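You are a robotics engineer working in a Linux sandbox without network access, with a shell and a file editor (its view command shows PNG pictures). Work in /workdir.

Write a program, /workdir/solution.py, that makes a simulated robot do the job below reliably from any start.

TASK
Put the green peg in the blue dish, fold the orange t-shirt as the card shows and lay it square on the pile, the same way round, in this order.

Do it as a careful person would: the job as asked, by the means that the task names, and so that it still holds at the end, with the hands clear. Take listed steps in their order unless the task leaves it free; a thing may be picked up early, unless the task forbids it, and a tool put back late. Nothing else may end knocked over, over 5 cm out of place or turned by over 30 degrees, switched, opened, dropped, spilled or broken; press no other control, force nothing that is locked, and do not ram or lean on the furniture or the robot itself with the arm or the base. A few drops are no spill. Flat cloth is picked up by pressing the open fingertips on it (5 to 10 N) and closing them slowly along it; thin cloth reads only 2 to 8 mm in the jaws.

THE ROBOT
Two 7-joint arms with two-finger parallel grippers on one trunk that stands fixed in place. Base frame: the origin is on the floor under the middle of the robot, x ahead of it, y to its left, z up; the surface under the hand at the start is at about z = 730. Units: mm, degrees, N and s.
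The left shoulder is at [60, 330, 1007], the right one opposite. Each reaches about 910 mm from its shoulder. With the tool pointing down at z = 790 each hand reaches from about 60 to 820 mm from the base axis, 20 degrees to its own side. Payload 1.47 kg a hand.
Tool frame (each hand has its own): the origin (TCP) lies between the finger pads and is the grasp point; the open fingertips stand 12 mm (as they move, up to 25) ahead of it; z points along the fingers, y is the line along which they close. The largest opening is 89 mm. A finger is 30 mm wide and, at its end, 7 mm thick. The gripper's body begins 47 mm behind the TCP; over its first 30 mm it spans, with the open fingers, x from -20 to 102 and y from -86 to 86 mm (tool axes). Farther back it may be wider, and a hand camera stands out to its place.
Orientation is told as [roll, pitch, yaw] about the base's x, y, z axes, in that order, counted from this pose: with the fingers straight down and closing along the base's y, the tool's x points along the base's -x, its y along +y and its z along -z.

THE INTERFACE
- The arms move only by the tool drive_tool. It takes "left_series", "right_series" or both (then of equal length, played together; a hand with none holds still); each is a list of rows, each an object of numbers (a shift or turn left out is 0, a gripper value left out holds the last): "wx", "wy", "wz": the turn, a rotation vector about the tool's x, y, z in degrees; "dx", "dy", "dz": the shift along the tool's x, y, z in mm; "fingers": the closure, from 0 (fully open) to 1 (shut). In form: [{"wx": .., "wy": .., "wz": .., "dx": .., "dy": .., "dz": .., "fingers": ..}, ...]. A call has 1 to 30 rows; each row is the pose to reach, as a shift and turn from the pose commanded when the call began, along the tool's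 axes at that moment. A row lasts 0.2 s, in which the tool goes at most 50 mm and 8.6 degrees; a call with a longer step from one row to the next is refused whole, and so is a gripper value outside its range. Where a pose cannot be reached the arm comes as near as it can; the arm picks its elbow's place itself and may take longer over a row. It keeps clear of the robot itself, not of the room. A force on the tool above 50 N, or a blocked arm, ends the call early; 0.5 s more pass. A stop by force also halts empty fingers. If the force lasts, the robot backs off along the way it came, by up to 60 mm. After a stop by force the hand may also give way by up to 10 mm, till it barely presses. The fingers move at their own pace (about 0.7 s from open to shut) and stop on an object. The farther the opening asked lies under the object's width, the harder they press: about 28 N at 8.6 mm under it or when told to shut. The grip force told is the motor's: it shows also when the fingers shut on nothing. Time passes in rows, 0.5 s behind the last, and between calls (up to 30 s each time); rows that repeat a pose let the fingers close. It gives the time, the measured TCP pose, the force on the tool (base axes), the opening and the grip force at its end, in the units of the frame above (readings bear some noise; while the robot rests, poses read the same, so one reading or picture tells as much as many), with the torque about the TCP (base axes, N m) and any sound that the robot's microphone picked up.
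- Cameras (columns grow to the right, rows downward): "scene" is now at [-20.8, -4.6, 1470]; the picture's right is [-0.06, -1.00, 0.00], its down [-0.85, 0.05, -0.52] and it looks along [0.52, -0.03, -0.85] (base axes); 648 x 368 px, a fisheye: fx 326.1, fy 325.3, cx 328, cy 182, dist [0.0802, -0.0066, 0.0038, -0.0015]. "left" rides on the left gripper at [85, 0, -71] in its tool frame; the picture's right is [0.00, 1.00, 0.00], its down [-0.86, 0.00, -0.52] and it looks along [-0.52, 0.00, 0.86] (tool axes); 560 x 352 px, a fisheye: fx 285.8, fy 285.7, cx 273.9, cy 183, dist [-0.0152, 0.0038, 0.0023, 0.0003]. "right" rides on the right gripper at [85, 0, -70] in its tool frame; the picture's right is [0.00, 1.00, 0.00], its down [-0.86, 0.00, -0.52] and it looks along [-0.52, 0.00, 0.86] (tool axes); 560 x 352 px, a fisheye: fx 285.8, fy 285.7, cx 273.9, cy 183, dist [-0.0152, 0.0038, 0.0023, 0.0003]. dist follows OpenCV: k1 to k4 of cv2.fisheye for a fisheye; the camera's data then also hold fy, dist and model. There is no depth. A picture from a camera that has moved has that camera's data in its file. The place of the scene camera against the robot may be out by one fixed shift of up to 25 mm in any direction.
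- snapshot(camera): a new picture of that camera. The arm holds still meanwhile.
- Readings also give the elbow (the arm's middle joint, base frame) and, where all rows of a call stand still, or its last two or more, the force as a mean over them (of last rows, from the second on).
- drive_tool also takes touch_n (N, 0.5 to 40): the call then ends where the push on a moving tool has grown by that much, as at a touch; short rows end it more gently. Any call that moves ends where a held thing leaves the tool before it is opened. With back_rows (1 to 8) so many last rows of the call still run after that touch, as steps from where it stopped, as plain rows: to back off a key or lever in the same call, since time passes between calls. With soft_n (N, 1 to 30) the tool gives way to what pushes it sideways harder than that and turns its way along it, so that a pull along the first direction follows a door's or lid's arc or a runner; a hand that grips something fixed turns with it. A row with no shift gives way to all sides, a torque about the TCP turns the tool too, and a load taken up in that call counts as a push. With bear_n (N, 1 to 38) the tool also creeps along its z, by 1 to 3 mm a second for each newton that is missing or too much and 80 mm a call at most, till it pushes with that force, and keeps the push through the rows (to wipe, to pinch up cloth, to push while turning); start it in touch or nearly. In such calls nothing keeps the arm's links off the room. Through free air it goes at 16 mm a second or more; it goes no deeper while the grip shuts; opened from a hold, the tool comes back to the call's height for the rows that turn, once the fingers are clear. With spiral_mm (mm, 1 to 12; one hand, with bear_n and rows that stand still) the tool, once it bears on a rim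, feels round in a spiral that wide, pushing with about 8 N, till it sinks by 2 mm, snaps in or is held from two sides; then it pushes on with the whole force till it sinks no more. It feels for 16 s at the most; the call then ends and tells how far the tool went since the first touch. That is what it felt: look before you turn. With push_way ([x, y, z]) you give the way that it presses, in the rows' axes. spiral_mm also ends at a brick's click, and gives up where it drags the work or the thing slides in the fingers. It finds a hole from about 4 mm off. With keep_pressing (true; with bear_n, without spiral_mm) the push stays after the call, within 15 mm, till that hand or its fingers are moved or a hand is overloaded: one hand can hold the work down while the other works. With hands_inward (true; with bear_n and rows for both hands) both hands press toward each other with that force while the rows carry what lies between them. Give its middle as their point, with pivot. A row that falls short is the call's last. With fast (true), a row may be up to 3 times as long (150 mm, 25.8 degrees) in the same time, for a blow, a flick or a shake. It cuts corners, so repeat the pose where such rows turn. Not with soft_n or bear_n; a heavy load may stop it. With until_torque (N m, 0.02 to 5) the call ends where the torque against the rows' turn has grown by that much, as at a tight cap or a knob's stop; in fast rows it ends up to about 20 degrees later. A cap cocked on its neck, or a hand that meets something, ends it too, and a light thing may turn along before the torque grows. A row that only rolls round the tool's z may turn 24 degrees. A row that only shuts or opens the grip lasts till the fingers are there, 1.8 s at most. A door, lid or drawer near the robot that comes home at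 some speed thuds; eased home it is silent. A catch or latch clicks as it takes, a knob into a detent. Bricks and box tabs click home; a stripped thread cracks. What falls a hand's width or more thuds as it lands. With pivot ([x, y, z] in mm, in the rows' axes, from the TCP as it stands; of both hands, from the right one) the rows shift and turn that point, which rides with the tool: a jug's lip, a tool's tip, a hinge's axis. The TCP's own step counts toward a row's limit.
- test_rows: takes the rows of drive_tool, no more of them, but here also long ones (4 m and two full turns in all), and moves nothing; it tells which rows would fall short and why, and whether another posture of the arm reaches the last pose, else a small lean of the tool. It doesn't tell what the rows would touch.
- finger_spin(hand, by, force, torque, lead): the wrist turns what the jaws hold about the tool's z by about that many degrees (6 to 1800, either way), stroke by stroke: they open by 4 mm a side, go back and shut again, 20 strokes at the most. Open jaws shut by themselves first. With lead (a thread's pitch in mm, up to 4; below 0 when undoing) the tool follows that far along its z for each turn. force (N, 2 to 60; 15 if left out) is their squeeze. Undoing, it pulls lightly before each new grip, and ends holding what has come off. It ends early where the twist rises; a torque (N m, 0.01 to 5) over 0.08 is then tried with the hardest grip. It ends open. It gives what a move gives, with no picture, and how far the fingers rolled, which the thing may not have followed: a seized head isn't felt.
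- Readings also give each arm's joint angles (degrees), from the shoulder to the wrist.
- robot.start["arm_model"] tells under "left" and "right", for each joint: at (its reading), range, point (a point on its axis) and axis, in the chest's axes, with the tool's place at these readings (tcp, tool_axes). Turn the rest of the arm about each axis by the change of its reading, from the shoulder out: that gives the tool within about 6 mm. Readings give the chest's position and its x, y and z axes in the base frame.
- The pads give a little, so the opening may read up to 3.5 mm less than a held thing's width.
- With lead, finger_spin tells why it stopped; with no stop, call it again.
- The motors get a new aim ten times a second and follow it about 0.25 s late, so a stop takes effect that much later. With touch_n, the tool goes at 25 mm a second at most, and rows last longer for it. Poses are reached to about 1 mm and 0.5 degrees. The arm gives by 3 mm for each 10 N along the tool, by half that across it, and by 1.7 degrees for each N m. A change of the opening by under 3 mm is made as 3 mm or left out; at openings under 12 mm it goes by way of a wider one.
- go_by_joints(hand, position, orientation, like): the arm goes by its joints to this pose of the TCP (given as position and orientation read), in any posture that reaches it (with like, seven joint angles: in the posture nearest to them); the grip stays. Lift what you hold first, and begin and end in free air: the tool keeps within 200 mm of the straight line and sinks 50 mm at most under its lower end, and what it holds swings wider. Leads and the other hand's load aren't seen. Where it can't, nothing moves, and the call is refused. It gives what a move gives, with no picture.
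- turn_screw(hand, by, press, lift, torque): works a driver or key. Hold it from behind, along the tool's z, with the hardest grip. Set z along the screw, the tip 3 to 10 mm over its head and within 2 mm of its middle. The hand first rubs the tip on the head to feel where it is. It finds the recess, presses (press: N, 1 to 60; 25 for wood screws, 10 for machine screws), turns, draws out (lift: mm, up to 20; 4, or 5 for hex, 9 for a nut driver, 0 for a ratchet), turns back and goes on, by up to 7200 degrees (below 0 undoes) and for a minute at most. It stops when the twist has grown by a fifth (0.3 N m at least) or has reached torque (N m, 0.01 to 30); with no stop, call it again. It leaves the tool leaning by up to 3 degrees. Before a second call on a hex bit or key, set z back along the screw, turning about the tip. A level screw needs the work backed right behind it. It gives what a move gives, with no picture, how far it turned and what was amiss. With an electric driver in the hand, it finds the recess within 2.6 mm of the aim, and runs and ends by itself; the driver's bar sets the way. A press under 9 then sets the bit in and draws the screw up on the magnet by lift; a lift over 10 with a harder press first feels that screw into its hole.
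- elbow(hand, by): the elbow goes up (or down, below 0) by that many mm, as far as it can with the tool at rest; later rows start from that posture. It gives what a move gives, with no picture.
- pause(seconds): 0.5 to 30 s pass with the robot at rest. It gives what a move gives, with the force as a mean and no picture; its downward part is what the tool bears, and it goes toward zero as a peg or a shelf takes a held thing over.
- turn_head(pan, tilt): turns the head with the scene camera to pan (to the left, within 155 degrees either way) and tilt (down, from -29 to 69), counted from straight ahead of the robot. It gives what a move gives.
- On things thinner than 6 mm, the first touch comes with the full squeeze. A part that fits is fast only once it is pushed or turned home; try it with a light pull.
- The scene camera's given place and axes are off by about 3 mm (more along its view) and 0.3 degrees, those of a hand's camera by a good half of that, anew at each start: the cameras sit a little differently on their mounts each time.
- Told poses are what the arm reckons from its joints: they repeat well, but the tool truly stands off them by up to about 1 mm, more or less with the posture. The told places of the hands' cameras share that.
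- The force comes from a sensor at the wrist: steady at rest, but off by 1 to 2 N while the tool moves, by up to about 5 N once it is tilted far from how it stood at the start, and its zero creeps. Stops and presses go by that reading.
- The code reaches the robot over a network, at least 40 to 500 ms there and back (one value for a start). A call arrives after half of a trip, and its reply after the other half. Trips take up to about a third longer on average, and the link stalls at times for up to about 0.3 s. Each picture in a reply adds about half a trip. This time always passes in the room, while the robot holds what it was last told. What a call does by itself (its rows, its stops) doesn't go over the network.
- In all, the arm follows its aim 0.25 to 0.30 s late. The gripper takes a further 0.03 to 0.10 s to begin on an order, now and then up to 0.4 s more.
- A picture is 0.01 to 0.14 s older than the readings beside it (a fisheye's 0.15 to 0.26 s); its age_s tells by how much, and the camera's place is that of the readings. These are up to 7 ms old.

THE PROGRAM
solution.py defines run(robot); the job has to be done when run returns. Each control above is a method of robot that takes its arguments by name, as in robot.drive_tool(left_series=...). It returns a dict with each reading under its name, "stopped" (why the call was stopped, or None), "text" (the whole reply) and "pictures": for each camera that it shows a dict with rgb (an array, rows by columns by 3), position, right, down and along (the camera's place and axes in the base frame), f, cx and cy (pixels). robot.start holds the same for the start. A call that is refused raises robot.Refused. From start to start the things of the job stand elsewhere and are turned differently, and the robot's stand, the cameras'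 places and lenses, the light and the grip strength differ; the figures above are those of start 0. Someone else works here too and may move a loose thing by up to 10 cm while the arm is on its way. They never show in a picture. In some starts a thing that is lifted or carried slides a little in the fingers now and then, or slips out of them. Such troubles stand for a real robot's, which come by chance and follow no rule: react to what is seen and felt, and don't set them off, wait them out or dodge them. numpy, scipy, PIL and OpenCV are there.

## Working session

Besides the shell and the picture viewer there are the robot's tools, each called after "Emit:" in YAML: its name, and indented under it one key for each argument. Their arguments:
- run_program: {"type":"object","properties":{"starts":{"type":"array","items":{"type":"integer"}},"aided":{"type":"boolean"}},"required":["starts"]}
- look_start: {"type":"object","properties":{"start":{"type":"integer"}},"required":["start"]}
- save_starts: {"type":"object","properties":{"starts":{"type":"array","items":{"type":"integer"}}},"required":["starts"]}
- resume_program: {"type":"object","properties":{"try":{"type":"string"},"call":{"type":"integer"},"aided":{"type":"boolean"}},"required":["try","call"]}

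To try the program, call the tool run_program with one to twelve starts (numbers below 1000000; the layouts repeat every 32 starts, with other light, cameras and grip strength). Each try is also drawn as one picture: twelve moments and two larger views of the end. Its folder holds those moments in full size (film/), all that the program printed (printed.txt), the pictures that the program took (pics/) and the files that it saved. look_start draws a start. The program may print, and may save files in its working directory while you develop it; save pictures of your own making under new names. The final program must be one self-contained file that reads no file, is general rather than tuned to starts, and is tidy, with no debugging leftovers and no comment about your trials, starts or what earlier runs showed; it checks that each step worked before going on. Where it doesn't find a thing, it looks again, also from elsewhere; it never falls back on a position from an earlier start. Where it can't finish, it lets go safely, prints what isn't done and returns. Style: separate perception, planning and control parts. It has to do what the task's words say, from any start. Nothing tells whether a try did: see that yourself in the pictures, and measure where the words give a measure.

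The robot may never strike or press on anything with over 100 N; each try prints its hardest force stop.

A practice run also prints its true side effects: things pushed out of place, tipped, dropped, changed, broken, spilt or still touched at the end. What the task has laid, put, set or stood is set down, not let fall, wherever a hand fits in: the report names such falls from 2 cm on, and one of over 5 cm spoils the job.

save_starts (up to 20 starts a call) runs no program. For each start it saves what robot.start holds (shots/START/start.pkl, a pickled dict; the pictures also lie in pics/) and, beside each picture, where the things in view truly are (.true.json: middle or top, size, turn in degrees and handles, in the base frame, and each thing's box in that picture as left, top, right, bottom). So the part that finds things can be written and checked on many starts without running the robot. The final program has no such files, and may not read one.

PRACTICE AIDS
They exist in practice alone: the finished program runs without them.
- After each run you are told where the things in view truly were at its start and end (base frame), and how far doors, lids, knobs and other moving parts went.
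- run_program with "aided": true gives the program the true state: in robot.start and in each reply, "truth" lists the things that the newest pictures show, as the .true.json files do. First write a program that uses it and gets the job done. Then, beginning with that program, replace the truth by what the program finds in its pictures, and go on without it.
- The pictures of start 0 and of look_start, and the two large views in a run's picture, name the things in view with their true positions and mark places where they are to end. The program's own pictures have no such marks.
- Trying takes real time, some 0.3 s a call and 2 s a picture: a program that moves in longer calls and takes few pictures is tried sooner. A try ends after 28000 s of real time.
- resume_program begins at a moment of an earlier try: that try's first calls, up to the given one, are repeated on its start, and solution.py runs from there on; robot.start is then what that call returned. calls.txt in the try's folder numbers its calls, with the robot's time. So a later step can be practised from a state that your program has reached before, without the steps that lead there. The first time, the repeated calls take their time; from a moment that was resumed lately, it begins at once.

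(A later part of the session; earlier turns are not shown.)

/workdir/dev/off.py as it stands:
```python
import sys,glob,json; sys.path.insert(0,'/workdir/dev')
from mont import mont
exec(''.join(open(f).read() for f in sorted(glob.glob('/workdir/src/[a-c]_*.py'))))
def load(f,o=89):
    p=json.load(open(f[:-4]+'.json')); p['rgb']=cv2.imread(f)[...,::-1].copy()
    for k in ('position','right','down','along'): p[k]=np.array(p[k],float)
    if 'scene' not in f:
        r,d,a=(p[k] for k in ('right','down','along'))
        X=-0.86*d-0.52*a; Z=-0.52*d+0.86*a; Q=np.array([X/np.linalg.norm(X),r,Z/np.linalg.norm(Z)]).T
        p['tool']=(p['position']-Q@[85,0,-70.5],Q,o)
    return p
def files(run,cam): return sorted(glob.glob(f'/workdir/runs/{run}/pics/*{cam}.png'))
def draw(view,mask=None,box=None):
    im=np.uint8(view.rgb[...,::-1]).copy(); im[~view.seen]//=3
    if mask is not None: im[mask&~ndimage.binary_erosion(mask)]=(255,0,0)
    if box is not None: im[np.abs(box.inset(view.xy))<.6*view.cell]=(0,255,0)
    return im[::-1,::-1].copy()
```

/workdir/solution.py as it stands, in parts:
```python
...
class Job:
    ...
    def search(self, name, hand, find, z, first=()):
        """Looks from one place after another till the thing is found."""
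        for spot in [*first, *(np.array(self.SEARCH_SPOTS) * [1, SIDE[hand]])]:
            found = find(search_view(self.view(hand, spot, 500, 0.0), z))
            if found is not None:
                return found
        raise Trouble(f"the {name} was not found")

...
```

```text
truly, parts that move: teal mailer right inner wall turns from 90 (shut) to 0 (open) degrees: -0 at the start, -0 to -0 on the way, -0 at the end; teal mailer right wall top turns from 90 (shut) to 0 (open) degrees: -0 at the start, -0 to -0 on the way, -0 at the end; teal mailer right back ear turns from 90 (shut) to 0 (open) degrees: 0 at the start, 0 to 0 on the way, 0 at the end; teal mailer right outer wall turns from 90 (shut) to 0 (open) degrees: -0 at the start, -0 to -0 on the way, -0 at the end; teal mailer right lid wing turns from 90 (shut) to 0 (open) degrees: 0 at the start, 0 to 0 on the way, 0 at the end; teal mailer right front ear turns from 90 (shut) to 0 (open) degrees: -0 at the start, -0 to -0 on the way, -0 at the end; teal mailer back wall turns from 90 (shut) to 0 (open) degrees: -0 at the start, -0 to -0 on the way, -0 at the end; teal mailer front wall turns from 90 (shut) to 0 (open) degrees: 0 at the start, 0 to 0 on the way, 0 at the end
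Done: the peg is in the dish and the folded shirt lies on the pile.

start 31: the program ran to its end; ended at 418 s after 209 calls; force stops 0; side effects: none; picture: runs/031_start31/film.png
truly, at the start (base frame, mm): green peg middle [455.0, 57.0, 738.0], turned -20.0 degrees; kid dish top [727.0, 175.0, 735.0], turned -90.0 degrees; orange t-shirt middle [536.0, -165.0, 732.0], its own corners (two of the hem, then the upper outer ends) [[305.0, -332.0, 732.0], [305.0, 1.0, 732.0], [651.0, 87.0, 733.0], [651.0, -417.0, 733.0]], the middle of its top edge [739.0, -165.0, 732.0], 100% lying open; folded t-shirt middle [502.0, 254.0, 761.0], turned -72.0 degrees; folded t-shirt middle [504.0, 250.0, 740.0], turned -74.0 degrees; teal mailer right inner wall middle [406.0, 377.0, 731.0], turned to -0.0 degrees (shut 90.0, open 0.0); folding card middle [869.0, -255.0, 845.0], turned -90.0 degrees; teal mailer right wall top middle [406.0, 409.0, 731.0], turned to -0.0 degrees (shut 90.0, open 0.0); blue dish middle [727.0, 175.0, 744.0], turned -90.0 degrees; teal mailer right outer wall middle [406.0, 442.0, 731.0], turned to -0.0 degrees (shut 90.0, open 0.0); teal mailer right back ear middle [486.0, 453.0, 731.0], turned to 0.0 degrees (shut 90.0, open 0.0); teal mailer right front ear middle [326.0, 453.0, 731.0], turned to -0.0 degrees (shut 90.0, open 0.0); teal mailer right lid wing middle [567.0, 462.0, 731.0], turned to 0.0 degrees (shut 90.0, open 0.0)
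truly, at the end (base frame, mm): green peg middle [727.0, 175.0, 743.0], turned -90.0 degrees; kid dish top [727.0, 175.0, 735.0], turned -90.0 degrees; orange t-shirt middle [488.0, 249.0, 783.0], its own corners (two of the hem, then the upper outer ends) [[573.0, 325.0, 781.0], [598.0, 251.0, 780.0], [502.0, 320.0, 785.0], [522.0, 202.0, 781.0]], the middle of its top edge [595.0, 289.0, 776.0], 27% lying open; teal mailer right inner wall middle [406.0, 377.0, 731.0], turned to -0.0 degrees (shut 90.0, open 0.0); teal mailer right wall top middle [406.0, 409.0, 731.0], turned to -0.0 degrees (shut 90.0, open 0.0); teal mailer right outer wall middle [406.0, 442.0, 731.0], turned to -0.0 degrees (shut 90.0, open 0.0); folded t-shirt middle [502.0, 254.0, 761.0], turned -72.0 degrees; teal mailer right back ear middle [486.0, 453.0, 731.0], turned to 0.0 degrees (shut 90.0, open 0.0); teal mailer right front ear middle [326.0, 453.0, 731.0], turned to -0.0 degrees (shut 90.0, open 0.0); folded t-shirt middle [504.0, 250.0, 740.0], turned -74.0 degrees; teal mailer right lid wing middle [567.0, 462.0, 731.0], turned to 0.0 degrees (shut 90.0, open 0.0); teal mailer middle [406.0, 555.0, 731.0], turned -90.0 degrees; teal mailer back wall middle [487.0, 555.0, 731.0], turned to -0.0 degrees (shut 90.0, open 0.0); teal mailer front wall middle [325.0, 555.0, 731.0], turned to 0.0 degrees (shut 90.0, open 0.0); teal mailer lid middle [566.0, 555.0, 731.0], turned to -0.0 degrees (shut 90.0, open 0.0); teal mailer tuck flap middle [642.0, 555.0, 731.0], turned to -0.0 degrees (shut 90.0, open 0.0)
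truly, parts that move: teal mailer right inner wall turns from 90 (shut) to 0 (open) degrees: -0 at the start, -0 to -0 on the way, -0 at the end; teal mailer right wall top turns from 90 (shut) to 0 (open) degrees: -0 at the start, -0 to -0 on the way, -0 at the end; teal mailer right outer wall turns from 90 (shut) to 0 (open) degrees: -0 at the start, -0 to -0 on the way, -0 at the end; teal mailer right back ear turns from 90 (shut) to 0 (open) degrees: 0 at the start, 0 to 0 on the way, 0 at the end; teal mailer right front ear turns from 90 (shut) to 0 (open) degrees: -0 at the start, -0 to -0 on the way, -0 at the end; teal mailer right lid wing turns from 90 (shut) to 0 (open) degrees: 0 at the start, 0 to 0 on the way, 0 at the end; teal mailer back wall turns from 90 (shut) to 0 (open) degrees: -0 at the start, -0 to -0 on the way, -0 at the end; teal mailer lid turns from 90 (shut) to 0 (open) degrees: -0 at the start, -0 to -0 on the way, -0 at the end
Done: the peg is in the dish and the folded shirt lies on the pile.
```

```bash
cd /workdir && cat > dev/piles.json <<'E'
{"20":[402,227,-102],"21":[361,293,-89],"22":[372,128,-94],"23":[490,173,-109],"24":[427,254,-83],"25":[511,215,-73],"26":[381,136,-95],"27":[384,268,-96],"28":[439,196,-94],"29":[489,257,-85],"30":[400,148,-73],"31":[502,254,-72]}
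E
cat dev/g.py; python3 dev/g.py 031; ls runs | tail -15
```

```text
# final-state numbers and sheet, also for unaided runs (pile truth by layout)
exec(open('/workdir/dev/off.py').read())
import re,os,json
PILE={}
for f in glob.glob('/workdir/runs/*/log.txt'):
    m=re.search(r"'folded t-shirt': \(\[([-\d.]+), ([-\d.]+), [\d.]+\], ([-\d.]+)\)",open(f).read())
    if m: PILE[int(re.search(r'start(\d+)',f)[1])%32]=[float(x) for x in m.groups()]
if os.path.exists('/workdir/dev/piles.json'): PILE.update({int(k):v for k,v in json.load(open('/workdir/dev/piles.json')).items()})
tiles=[]
for d in sorted(sum([glob.glob('/workdir/runs/'+a+'*') for a in sys.argv[1].split(',')],[]),key=lambda d:(d.split('_')[0],int(re.search(r'start(\d+)',d)[1]))):
    name=os.path.basename(d); dev=os.path.exists(d+'/log.txt'); log=open(d+'/log.txt').read() if dev else ''
    if 'Done:' not in open(d+'/printed.txt').read(): print(name,'NOT DONE'); continue
    x,y,a=PILE[int(re.search(r'start(\d+)',d)[1])%32]
    true=Box(np.array([x,y]),a+90,229,189)
    L=sorted(glob.glob(d+'/pics/*left.png'))
    top=next(p for p in map(load,L[::-1]) if p['position'][2]>1080 and np.linalg.norm(np.array(p['position'][:2])-true.origin)<40)
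    v=TopView(top,true.origin,160,787,cell=.75)
    h=np.median(v.hue[v.warm()&(true.inset(v.xy)>20)])
    blob=v.blobs(v.coloured(0,h+11,.36),15000,1e5)[0]; out=v.outline(blob); loc=true.local(out)
    b=squared_box(out,true.angle); bl=b.local(out)
    e=[loc[:,0].min()+114.5,loc[:,0].max()-114.5,loc[:,1].max()-94.5,loc[:,1].min()+94.5]
    w=[np.polyval(edge_line(bl,-90,90,s),[-85,85])*s for s in (1,-1)]
    pk=re.findall(r'squared_box Box \S+ \S+ a(\S+) (\d+x\d+)',log[log.find('===== turn_round'):])
    print(f"{name:13} near{e[0]:+4.0f} far{e[1]:+4.0f} left{e[2]:+4.0f} right{e[3]:+4.0f} size {b.length:.0f}x{b.width:.0f} span{np.ptp(bl[:,1]):.0f} wn{w[0][0]+w[1][0]:.0f} wf{w[0][1]+w[1][1]:.0f} off{np.round(true.local(b.origin))} da{b.angle-true.angle:+.1f} out{-b.inset(out).min():.0f} pk{[p[1] for p in pk[:2]]}", *re.findall(r'RAISED (.*)',log))
    im=draw(v,None,true); c=im.shape[0]/2
    t=cv2.warpAffine(im,cv2.getRotationMatrix2D((c,c),-true.angle,1),im.shape[:2])[int(c)-185:int(c)+185,int(c)-160:int(c)+160]
    if dev:
        s=cv2.rotate(cv2.imread(L[-1]),cv2.ROTATE_180)[90:200,170:390]; t=np.vstack([t,cv2.resize(s,(320,160),interpolation=cv2.INTER_CUBIC)])
    t=t.copy(); cv2.putText(t,name,(3,14),0,.5,(255,255,0),1); tiles.append(t)
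n=int(os.environ.get('C',4))
while len(tiles)%n: tiles.append(tiles[0]*0)
cv2.imwrite('/workdir/dev/m1.png',np.vstack([np.hstack(tiles[i:i+n]) for i in range(0,len(tiles),n)]))
031_start20   near  +4 far  +5 left  -5 right  -4 size 230x183 span189 wn179 wf187 off[ 4. -4.] da+0.4 out3 pk[]
031_start21   near  -3 far  +1 left  -3 right  -2 size 233x182 span186 wn176 wf188 off[-2. -4.] da+1.3 out3 pk[]
031_start22   near  +1 far  +1 left  -5 right  -1 size 229x181 span185 wn176 wf186 off[ 1. -3.] da+0.3 out3 pk[]
031_start23   near  +3 far  +7 left  +3 right  +2 size 233x178 span186 wn170 wf186 off[ 1. -0.] da+3.5 out4 pk[]
031_start24   near  +1 far  +1 left  -9 right  -2 size 230x178 span182 wn173 wf182 off[ 1. -5.] da-0.2 out2 pk[]
031_start25   near  +2 far  +8 left  -1 right  +1 size 232x181 span186 wn176 wf187 off[ 5. -0.] da+0.9 out2 pk[]
031_start26   near  -4 far  -4 left  -7 right  -4 size 229x181 span186 wn173 wf188 off[-4. -6.] da-0.1 out3 pk[]
031_start27   near  -2 far  +3 left  -5 right  -6 size 229x183 span187 wn179 wf187 off[ 1. -7.] da+2.5 out2 pk[]
031_start28   near  +5 far  +4 left  +1 right  +7 size 227x176 span179 wn173 wf179 off[3. 3.] da+2.5 out2 pk[]
031_start29   near  -3 far  +0 left  -6 right  -2 size 231x179 span183 wn175 wf183 off[-2. -4.] da+0.9 out2 pk[]
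031_start30   near  -0 far  +2 left  -4 right  +0 size 231x180 span184 wn174 wf186 off[ 1. -3.] da+0.7 out2 pk[]
031_start31   near  -3 far  +1 left  -0 right  +3 size 232x179 span184 wn174 wf183 off[-1.  1.] da+1.7 out2 pk[]
030_start846
030_start882
030_start915
031_start20
031_start21
031_start22
031_start23
031_start24
031_start25
031_start26
031_start27
031_start28
031_start29
031_start30
031_start31
```

View /workdir/dev/m1.png

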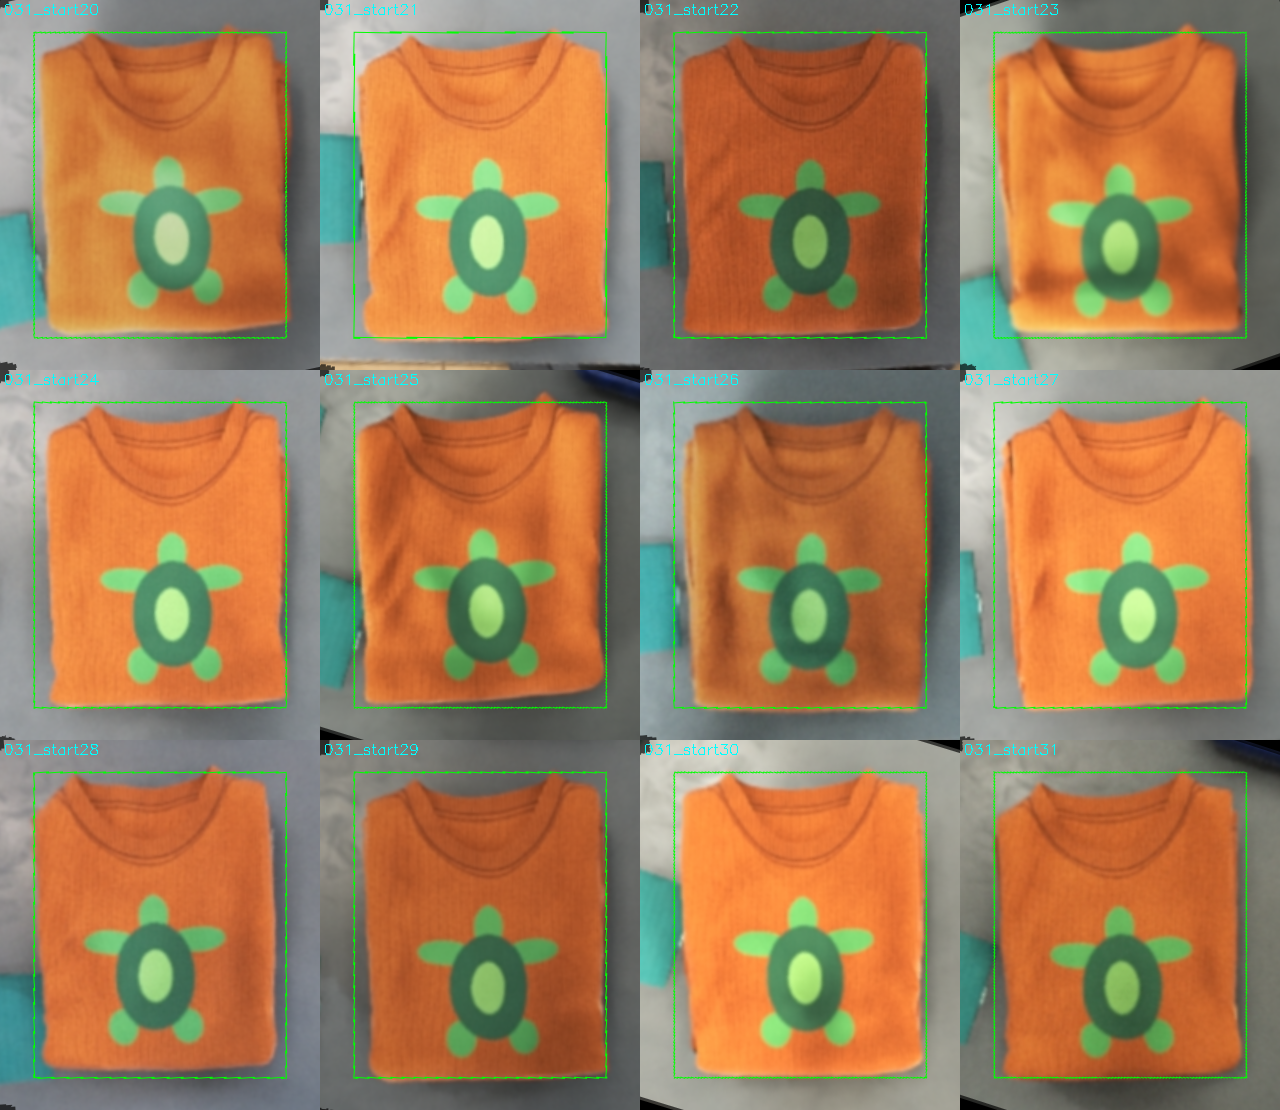

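```bash
cd /workdir && ls runs/031_start22 runs/031_start22/film && for s in 20 21 22 23 24 25 26 27 28 29 30 31; do echo "== $s"; cat runs/031_start$s/printed.txt; done; ls start0/pics
```

```text
runs/031_start22:
calls.txt
film
film.png
pics
printed.txt
solution.py

runs/031_start22/film:
00_0s.png
01_18s.png
02_42s.png
03_59s.png
04_90s.png
05_109s.png
06_142s.png
07_173s.png
08_222s.png
09_261s.png
10_324s.png
11_381s.png
== 20
Done: the peg is in the dish and the folded shirt lies on the pile.
== 21
Done: the peg is in the dish and the folded shirt lies on the pile.
== 22
Done: the peg is in the dish and the folded shirt lies on the pile.
== 23
Done: the peg is in the dish and the folded shirt lies on the pile.
== 24
Done: the peg is in the dish and the folded shirt lies on the pile.
== 25
Done: the peg is in the dish and the folded shirt lies on the pile.
== 26
Done: the peg is in the dish and the folded shirt lies on the pile.
== 27
Done: the peg is in the dish and the folded shirt lies on the pile.
== 28
Done: the peg is in the dish and the folded shirt lies on the pile.
== 29
Done: the peg is in the dish and the folded shirt lies on the pile.
== 30
Done: the peg is in the dish and the folded shirt lies on the pile.
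== 31
Done: the peg is in the dish and the folded shirt lies on the pile.
000_left.json
000_left.png
000_right.json
000_right.png
000_scene.json
000_scene.png
```

```bash
cd /workdir && cat > dev/pegsheet.py <<'E'
import glob,json,cv2,numpy as np,re
tiles=[]
for s in range(20,32):
    d=f'runs/031_start{s}'
    sel=[]
    for f in sorted(glob.glob(d+'/pics/*left.json'))[:14]:
        j=json.load(open(f)); p=j['position']
        sel.append((f,p))
    print(s,[(re.search(r'(\d+)_left',f)[1],[round(x) for x in p]) for f,p in sel[:9]])
E
python3 dev/pegsheet.py; head -30 runs/031_start22/calls.txt | cut -c1-160; for s in $(seq 20 31); do wc -l runs/031_start$s/calls.txt; done; cmp solution.py runs/031_start22/solution.py && echo same
```

```text
20 [('000', [346, 169, 1077]), ('006', [420, 200, 1230]), ('011', [399, 226, 1110]), ('015', [487, 209, 1110]), ('020', [533, 229, 1214]), ('025', [673, 174, 1030]), ('031', [420, 199, 1230]), ('036', [296, 21, 921]), ('044', [678, 88, 871])]
21 [('000', [345, 169, 1109]), ('006', [419, 200, 1229]), ('011', [357, 293, 1109]), ('016', [447, 295, 1110]), ('021', [536, 293, 1217]), ('026', [674, 224, 1030]), ('032', [420, 200, 1230]), ('037', [184, 98, 921]), ('045', [676, 138, 872])]
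22 [('000', [298, 81, 1131]), ('006', [420, 200, 1230]), ('010', [368, 130, 1110]), ('015', [458, 125, 1110]), ('020', [528, 138, 1210]), ('025', [672, 76, 1030]), ('031', [420, 200, 1229]), ('036', [320, -83, 920]), ('044', [677, -12, 872])]
23 [('000', [370, 83, 1040]), ('006', [420, 201, 1230]), ('011', [489, 173, 1110]), ('016', [575, 145, 1109]), ('021', [532, 181, 1214]), ('026', [727, 123, 1030]), ('032', [420, 201, 1230]), ('037', [265, 26, 921]), ('046', [728, 41, 872])]
24 [('000', [385, 253, 1067]), ('006', [419, 200, 1229]), ('011', [421, 251, 1110]), ('016', [510, 263, 1110]), ('021', [534, 255, 1216]), ('026', [672, 223, 1030]), ('032', [420, 200, 1230]), ('037', [225, 73, 921]), ('045', [677, 137, 871])]
25 [('000', [429, 189, 1036]), ('006', [420, 200, 1230]), ('011', [505, 211, 1110]), ('016', [591, 238, 1109]), ('021', [533, 218, 1214]), ('026', [722, 122, 1030]), ('032', [420, 199, 1230]), ('037', [249, -57, 921]), ('045', [728, 38, 872])]
26 [('000', [367, 99, 1043]), ('006', [420, 200, 1230]), ('010', [377, 136, 1110]), ('015', [467, 129, 1110]), ('020', [529, 144, 1211]), ('025', [674, 74, 1030]), ('031', [420, 201, 1230]), ('036', [242, -36, 920]), ('044', [677, -12, 871])]
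27 [('000', [399, 238, 1050]), ('006', [420, 200, 1229]), ('011', [379, 268, 1110]), ('016', [469, 260, 1110]), ('021', [535, 269, 1216]), ('026', [671, 225, 1030]), ('033', [420, 201, 1230]), ('038', [246, 52, 920]), ('046', [676, 138, 872])]
28 [('000', [362, 120, 1070]), ('006', [420, 200, 1229]), ('011', [438, 194, 1110]), ('016', [528, 190, 1110]), ('021', [532, 202, 1213]), ('026', [676, 120, 1030]), ('032', [420, 200, 1230]), ('037', [204, -46, 921]), ('045', [677, 39, 872])]
29 [('000', [405, 209, 1051]), ('006', [419, 200, 1230]), ('011', [482, 256, 1110]), ('016', [572, 264, 1110]), ('021', [534, 258, 1215]), ('026', [720, 223, 1030]), ('032', [420, 200, 1230]), ('037', [332, 100, 921]), ('045', [725, 136, 872])]
30 [('000', [371, 72, 1070]), ('006', [418, 200, 1229]), ('011', [395, 145, 1109]), ('015', [480, 175, 1109]), ('020', [528, 154, 1210]), ('025', [671, 72, 1029]), ('031', [419, 200, 1229]), ('036', [315, -56, 920]), ('044', [677, -15, 871])]
31 [('000', [353, 148, 1068]), ('006', [420, 200, 1230]), ('011', [497, 252, 1110]), ('016', [582, 282, 1110]), ('021', [534, 258, 1216]), ('026', [726, 176, 1030]), ('032', [420, 200, 1230]), ('037', [533, 28, 921]), ('045', [727, 91, 872])]
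1 2.0 s drive_tool
2 3.9 s go_by_joints
3 4.9 s drive_tool
4 6.1 s pause
5 6.2 s snapshot
6 8.6 s go_by_joints
7 9.6 s drive_tool
8 10.8 s pause
9 10.9 s snapshot
10 12.3 s go_by_joints
11 13.3 s drive_tool
12 14.5 s pause
13 14.6 s snapshot
14 17.8 s go_by_joints
15 18.9 s drive_tool
16 20.1 s pause
17 20.1 s snapshot
18 22.7 s go_by_joints
19 23.8 s drive_tool
20 25.0 s pause
21 25.1 s snapshot
22 27.2 s drive_tool
23 30.7 s go_by_joints
24 31.7 s drive_tool
25 32.9 s pause
26 33.0 s snapshot
27 35.1 s go_by_joints
28 36.5 s drive_tool
29 37.7 s pause
30 37.8 s snapshot
218 runs/031_start20/calls.txt
218 runs/031_start21/calls.txt
206 runs/031_start22/calls.txt
216 runs/031_start23/calls.txt
209 runs/031_start24/calls.txt
206 runs/031_start25/calls.txt
206 runs/031_start26/calls.txt
209 runs/031_start27/calls.txt
206 runs/031_start28/calls.txt
218 runs/031_start29/calls.txt
215 runs/031_start30/calls.txt
209 runs/031_start31/calls.txt
same
```

View /workdir/runs/031_start23/film.png

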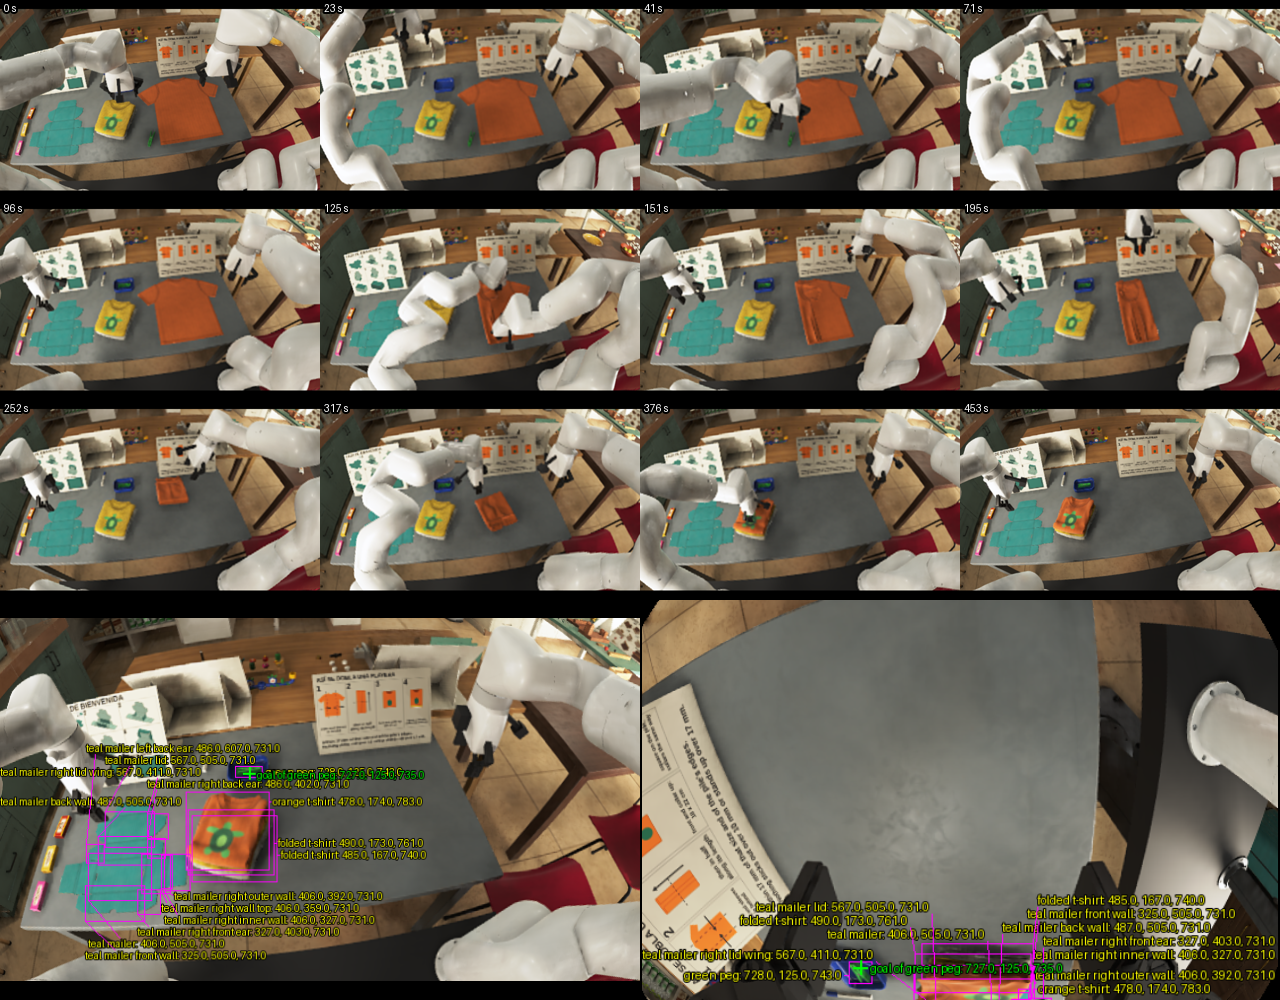

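```bash
cd /workdir && cat > dev/pegsheet.py <<'E'
import glob,json,cv2,numpy as np,re
tiles=[]
for s in range(20,32):
    d=f'runs/031_start{s}'
    for f in sorted(glob.glob(d+'/pics/*left.json'))[:14]:
        p=json.load(open(f))['position']
        if 865<p[2]<880 and p[0]>600:
            im=cv2.imread(f[:-5]+'.png')[90:340,130:430].copy()
            cv2.putText(im,str(s),(3,16),0,.6,(0,255,255),2); tiles.append(im); break
cv2.imwrite('dev/m2.png',np.vstack([np.hstack(tiles[i:i+4]) for i in range(0,12,4)]))
E
python3 dev/pegsheet.py; python3 -m py_compile solution.py && echo compiles; grep -nE "open\(|truth|imwrite|imread|pickle|start ?[0-9]+|TODO" solution.py
```

```text
compiles
```

View /workdir/dev/m2.png

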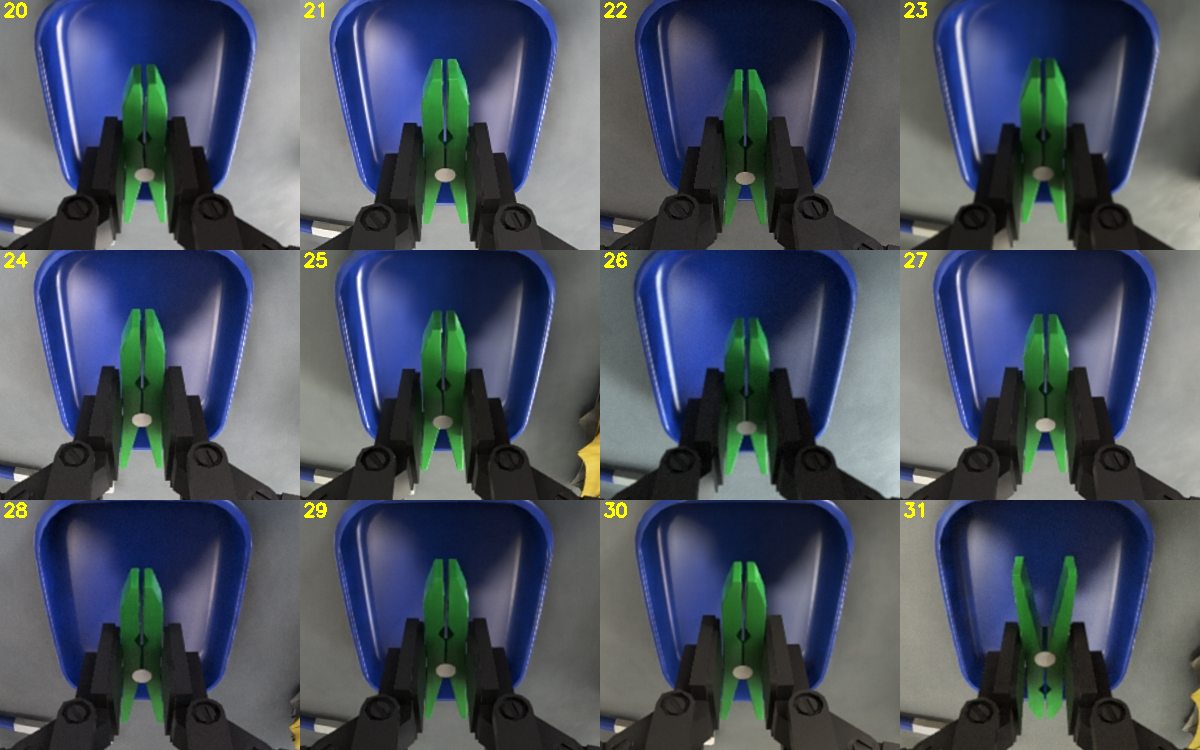

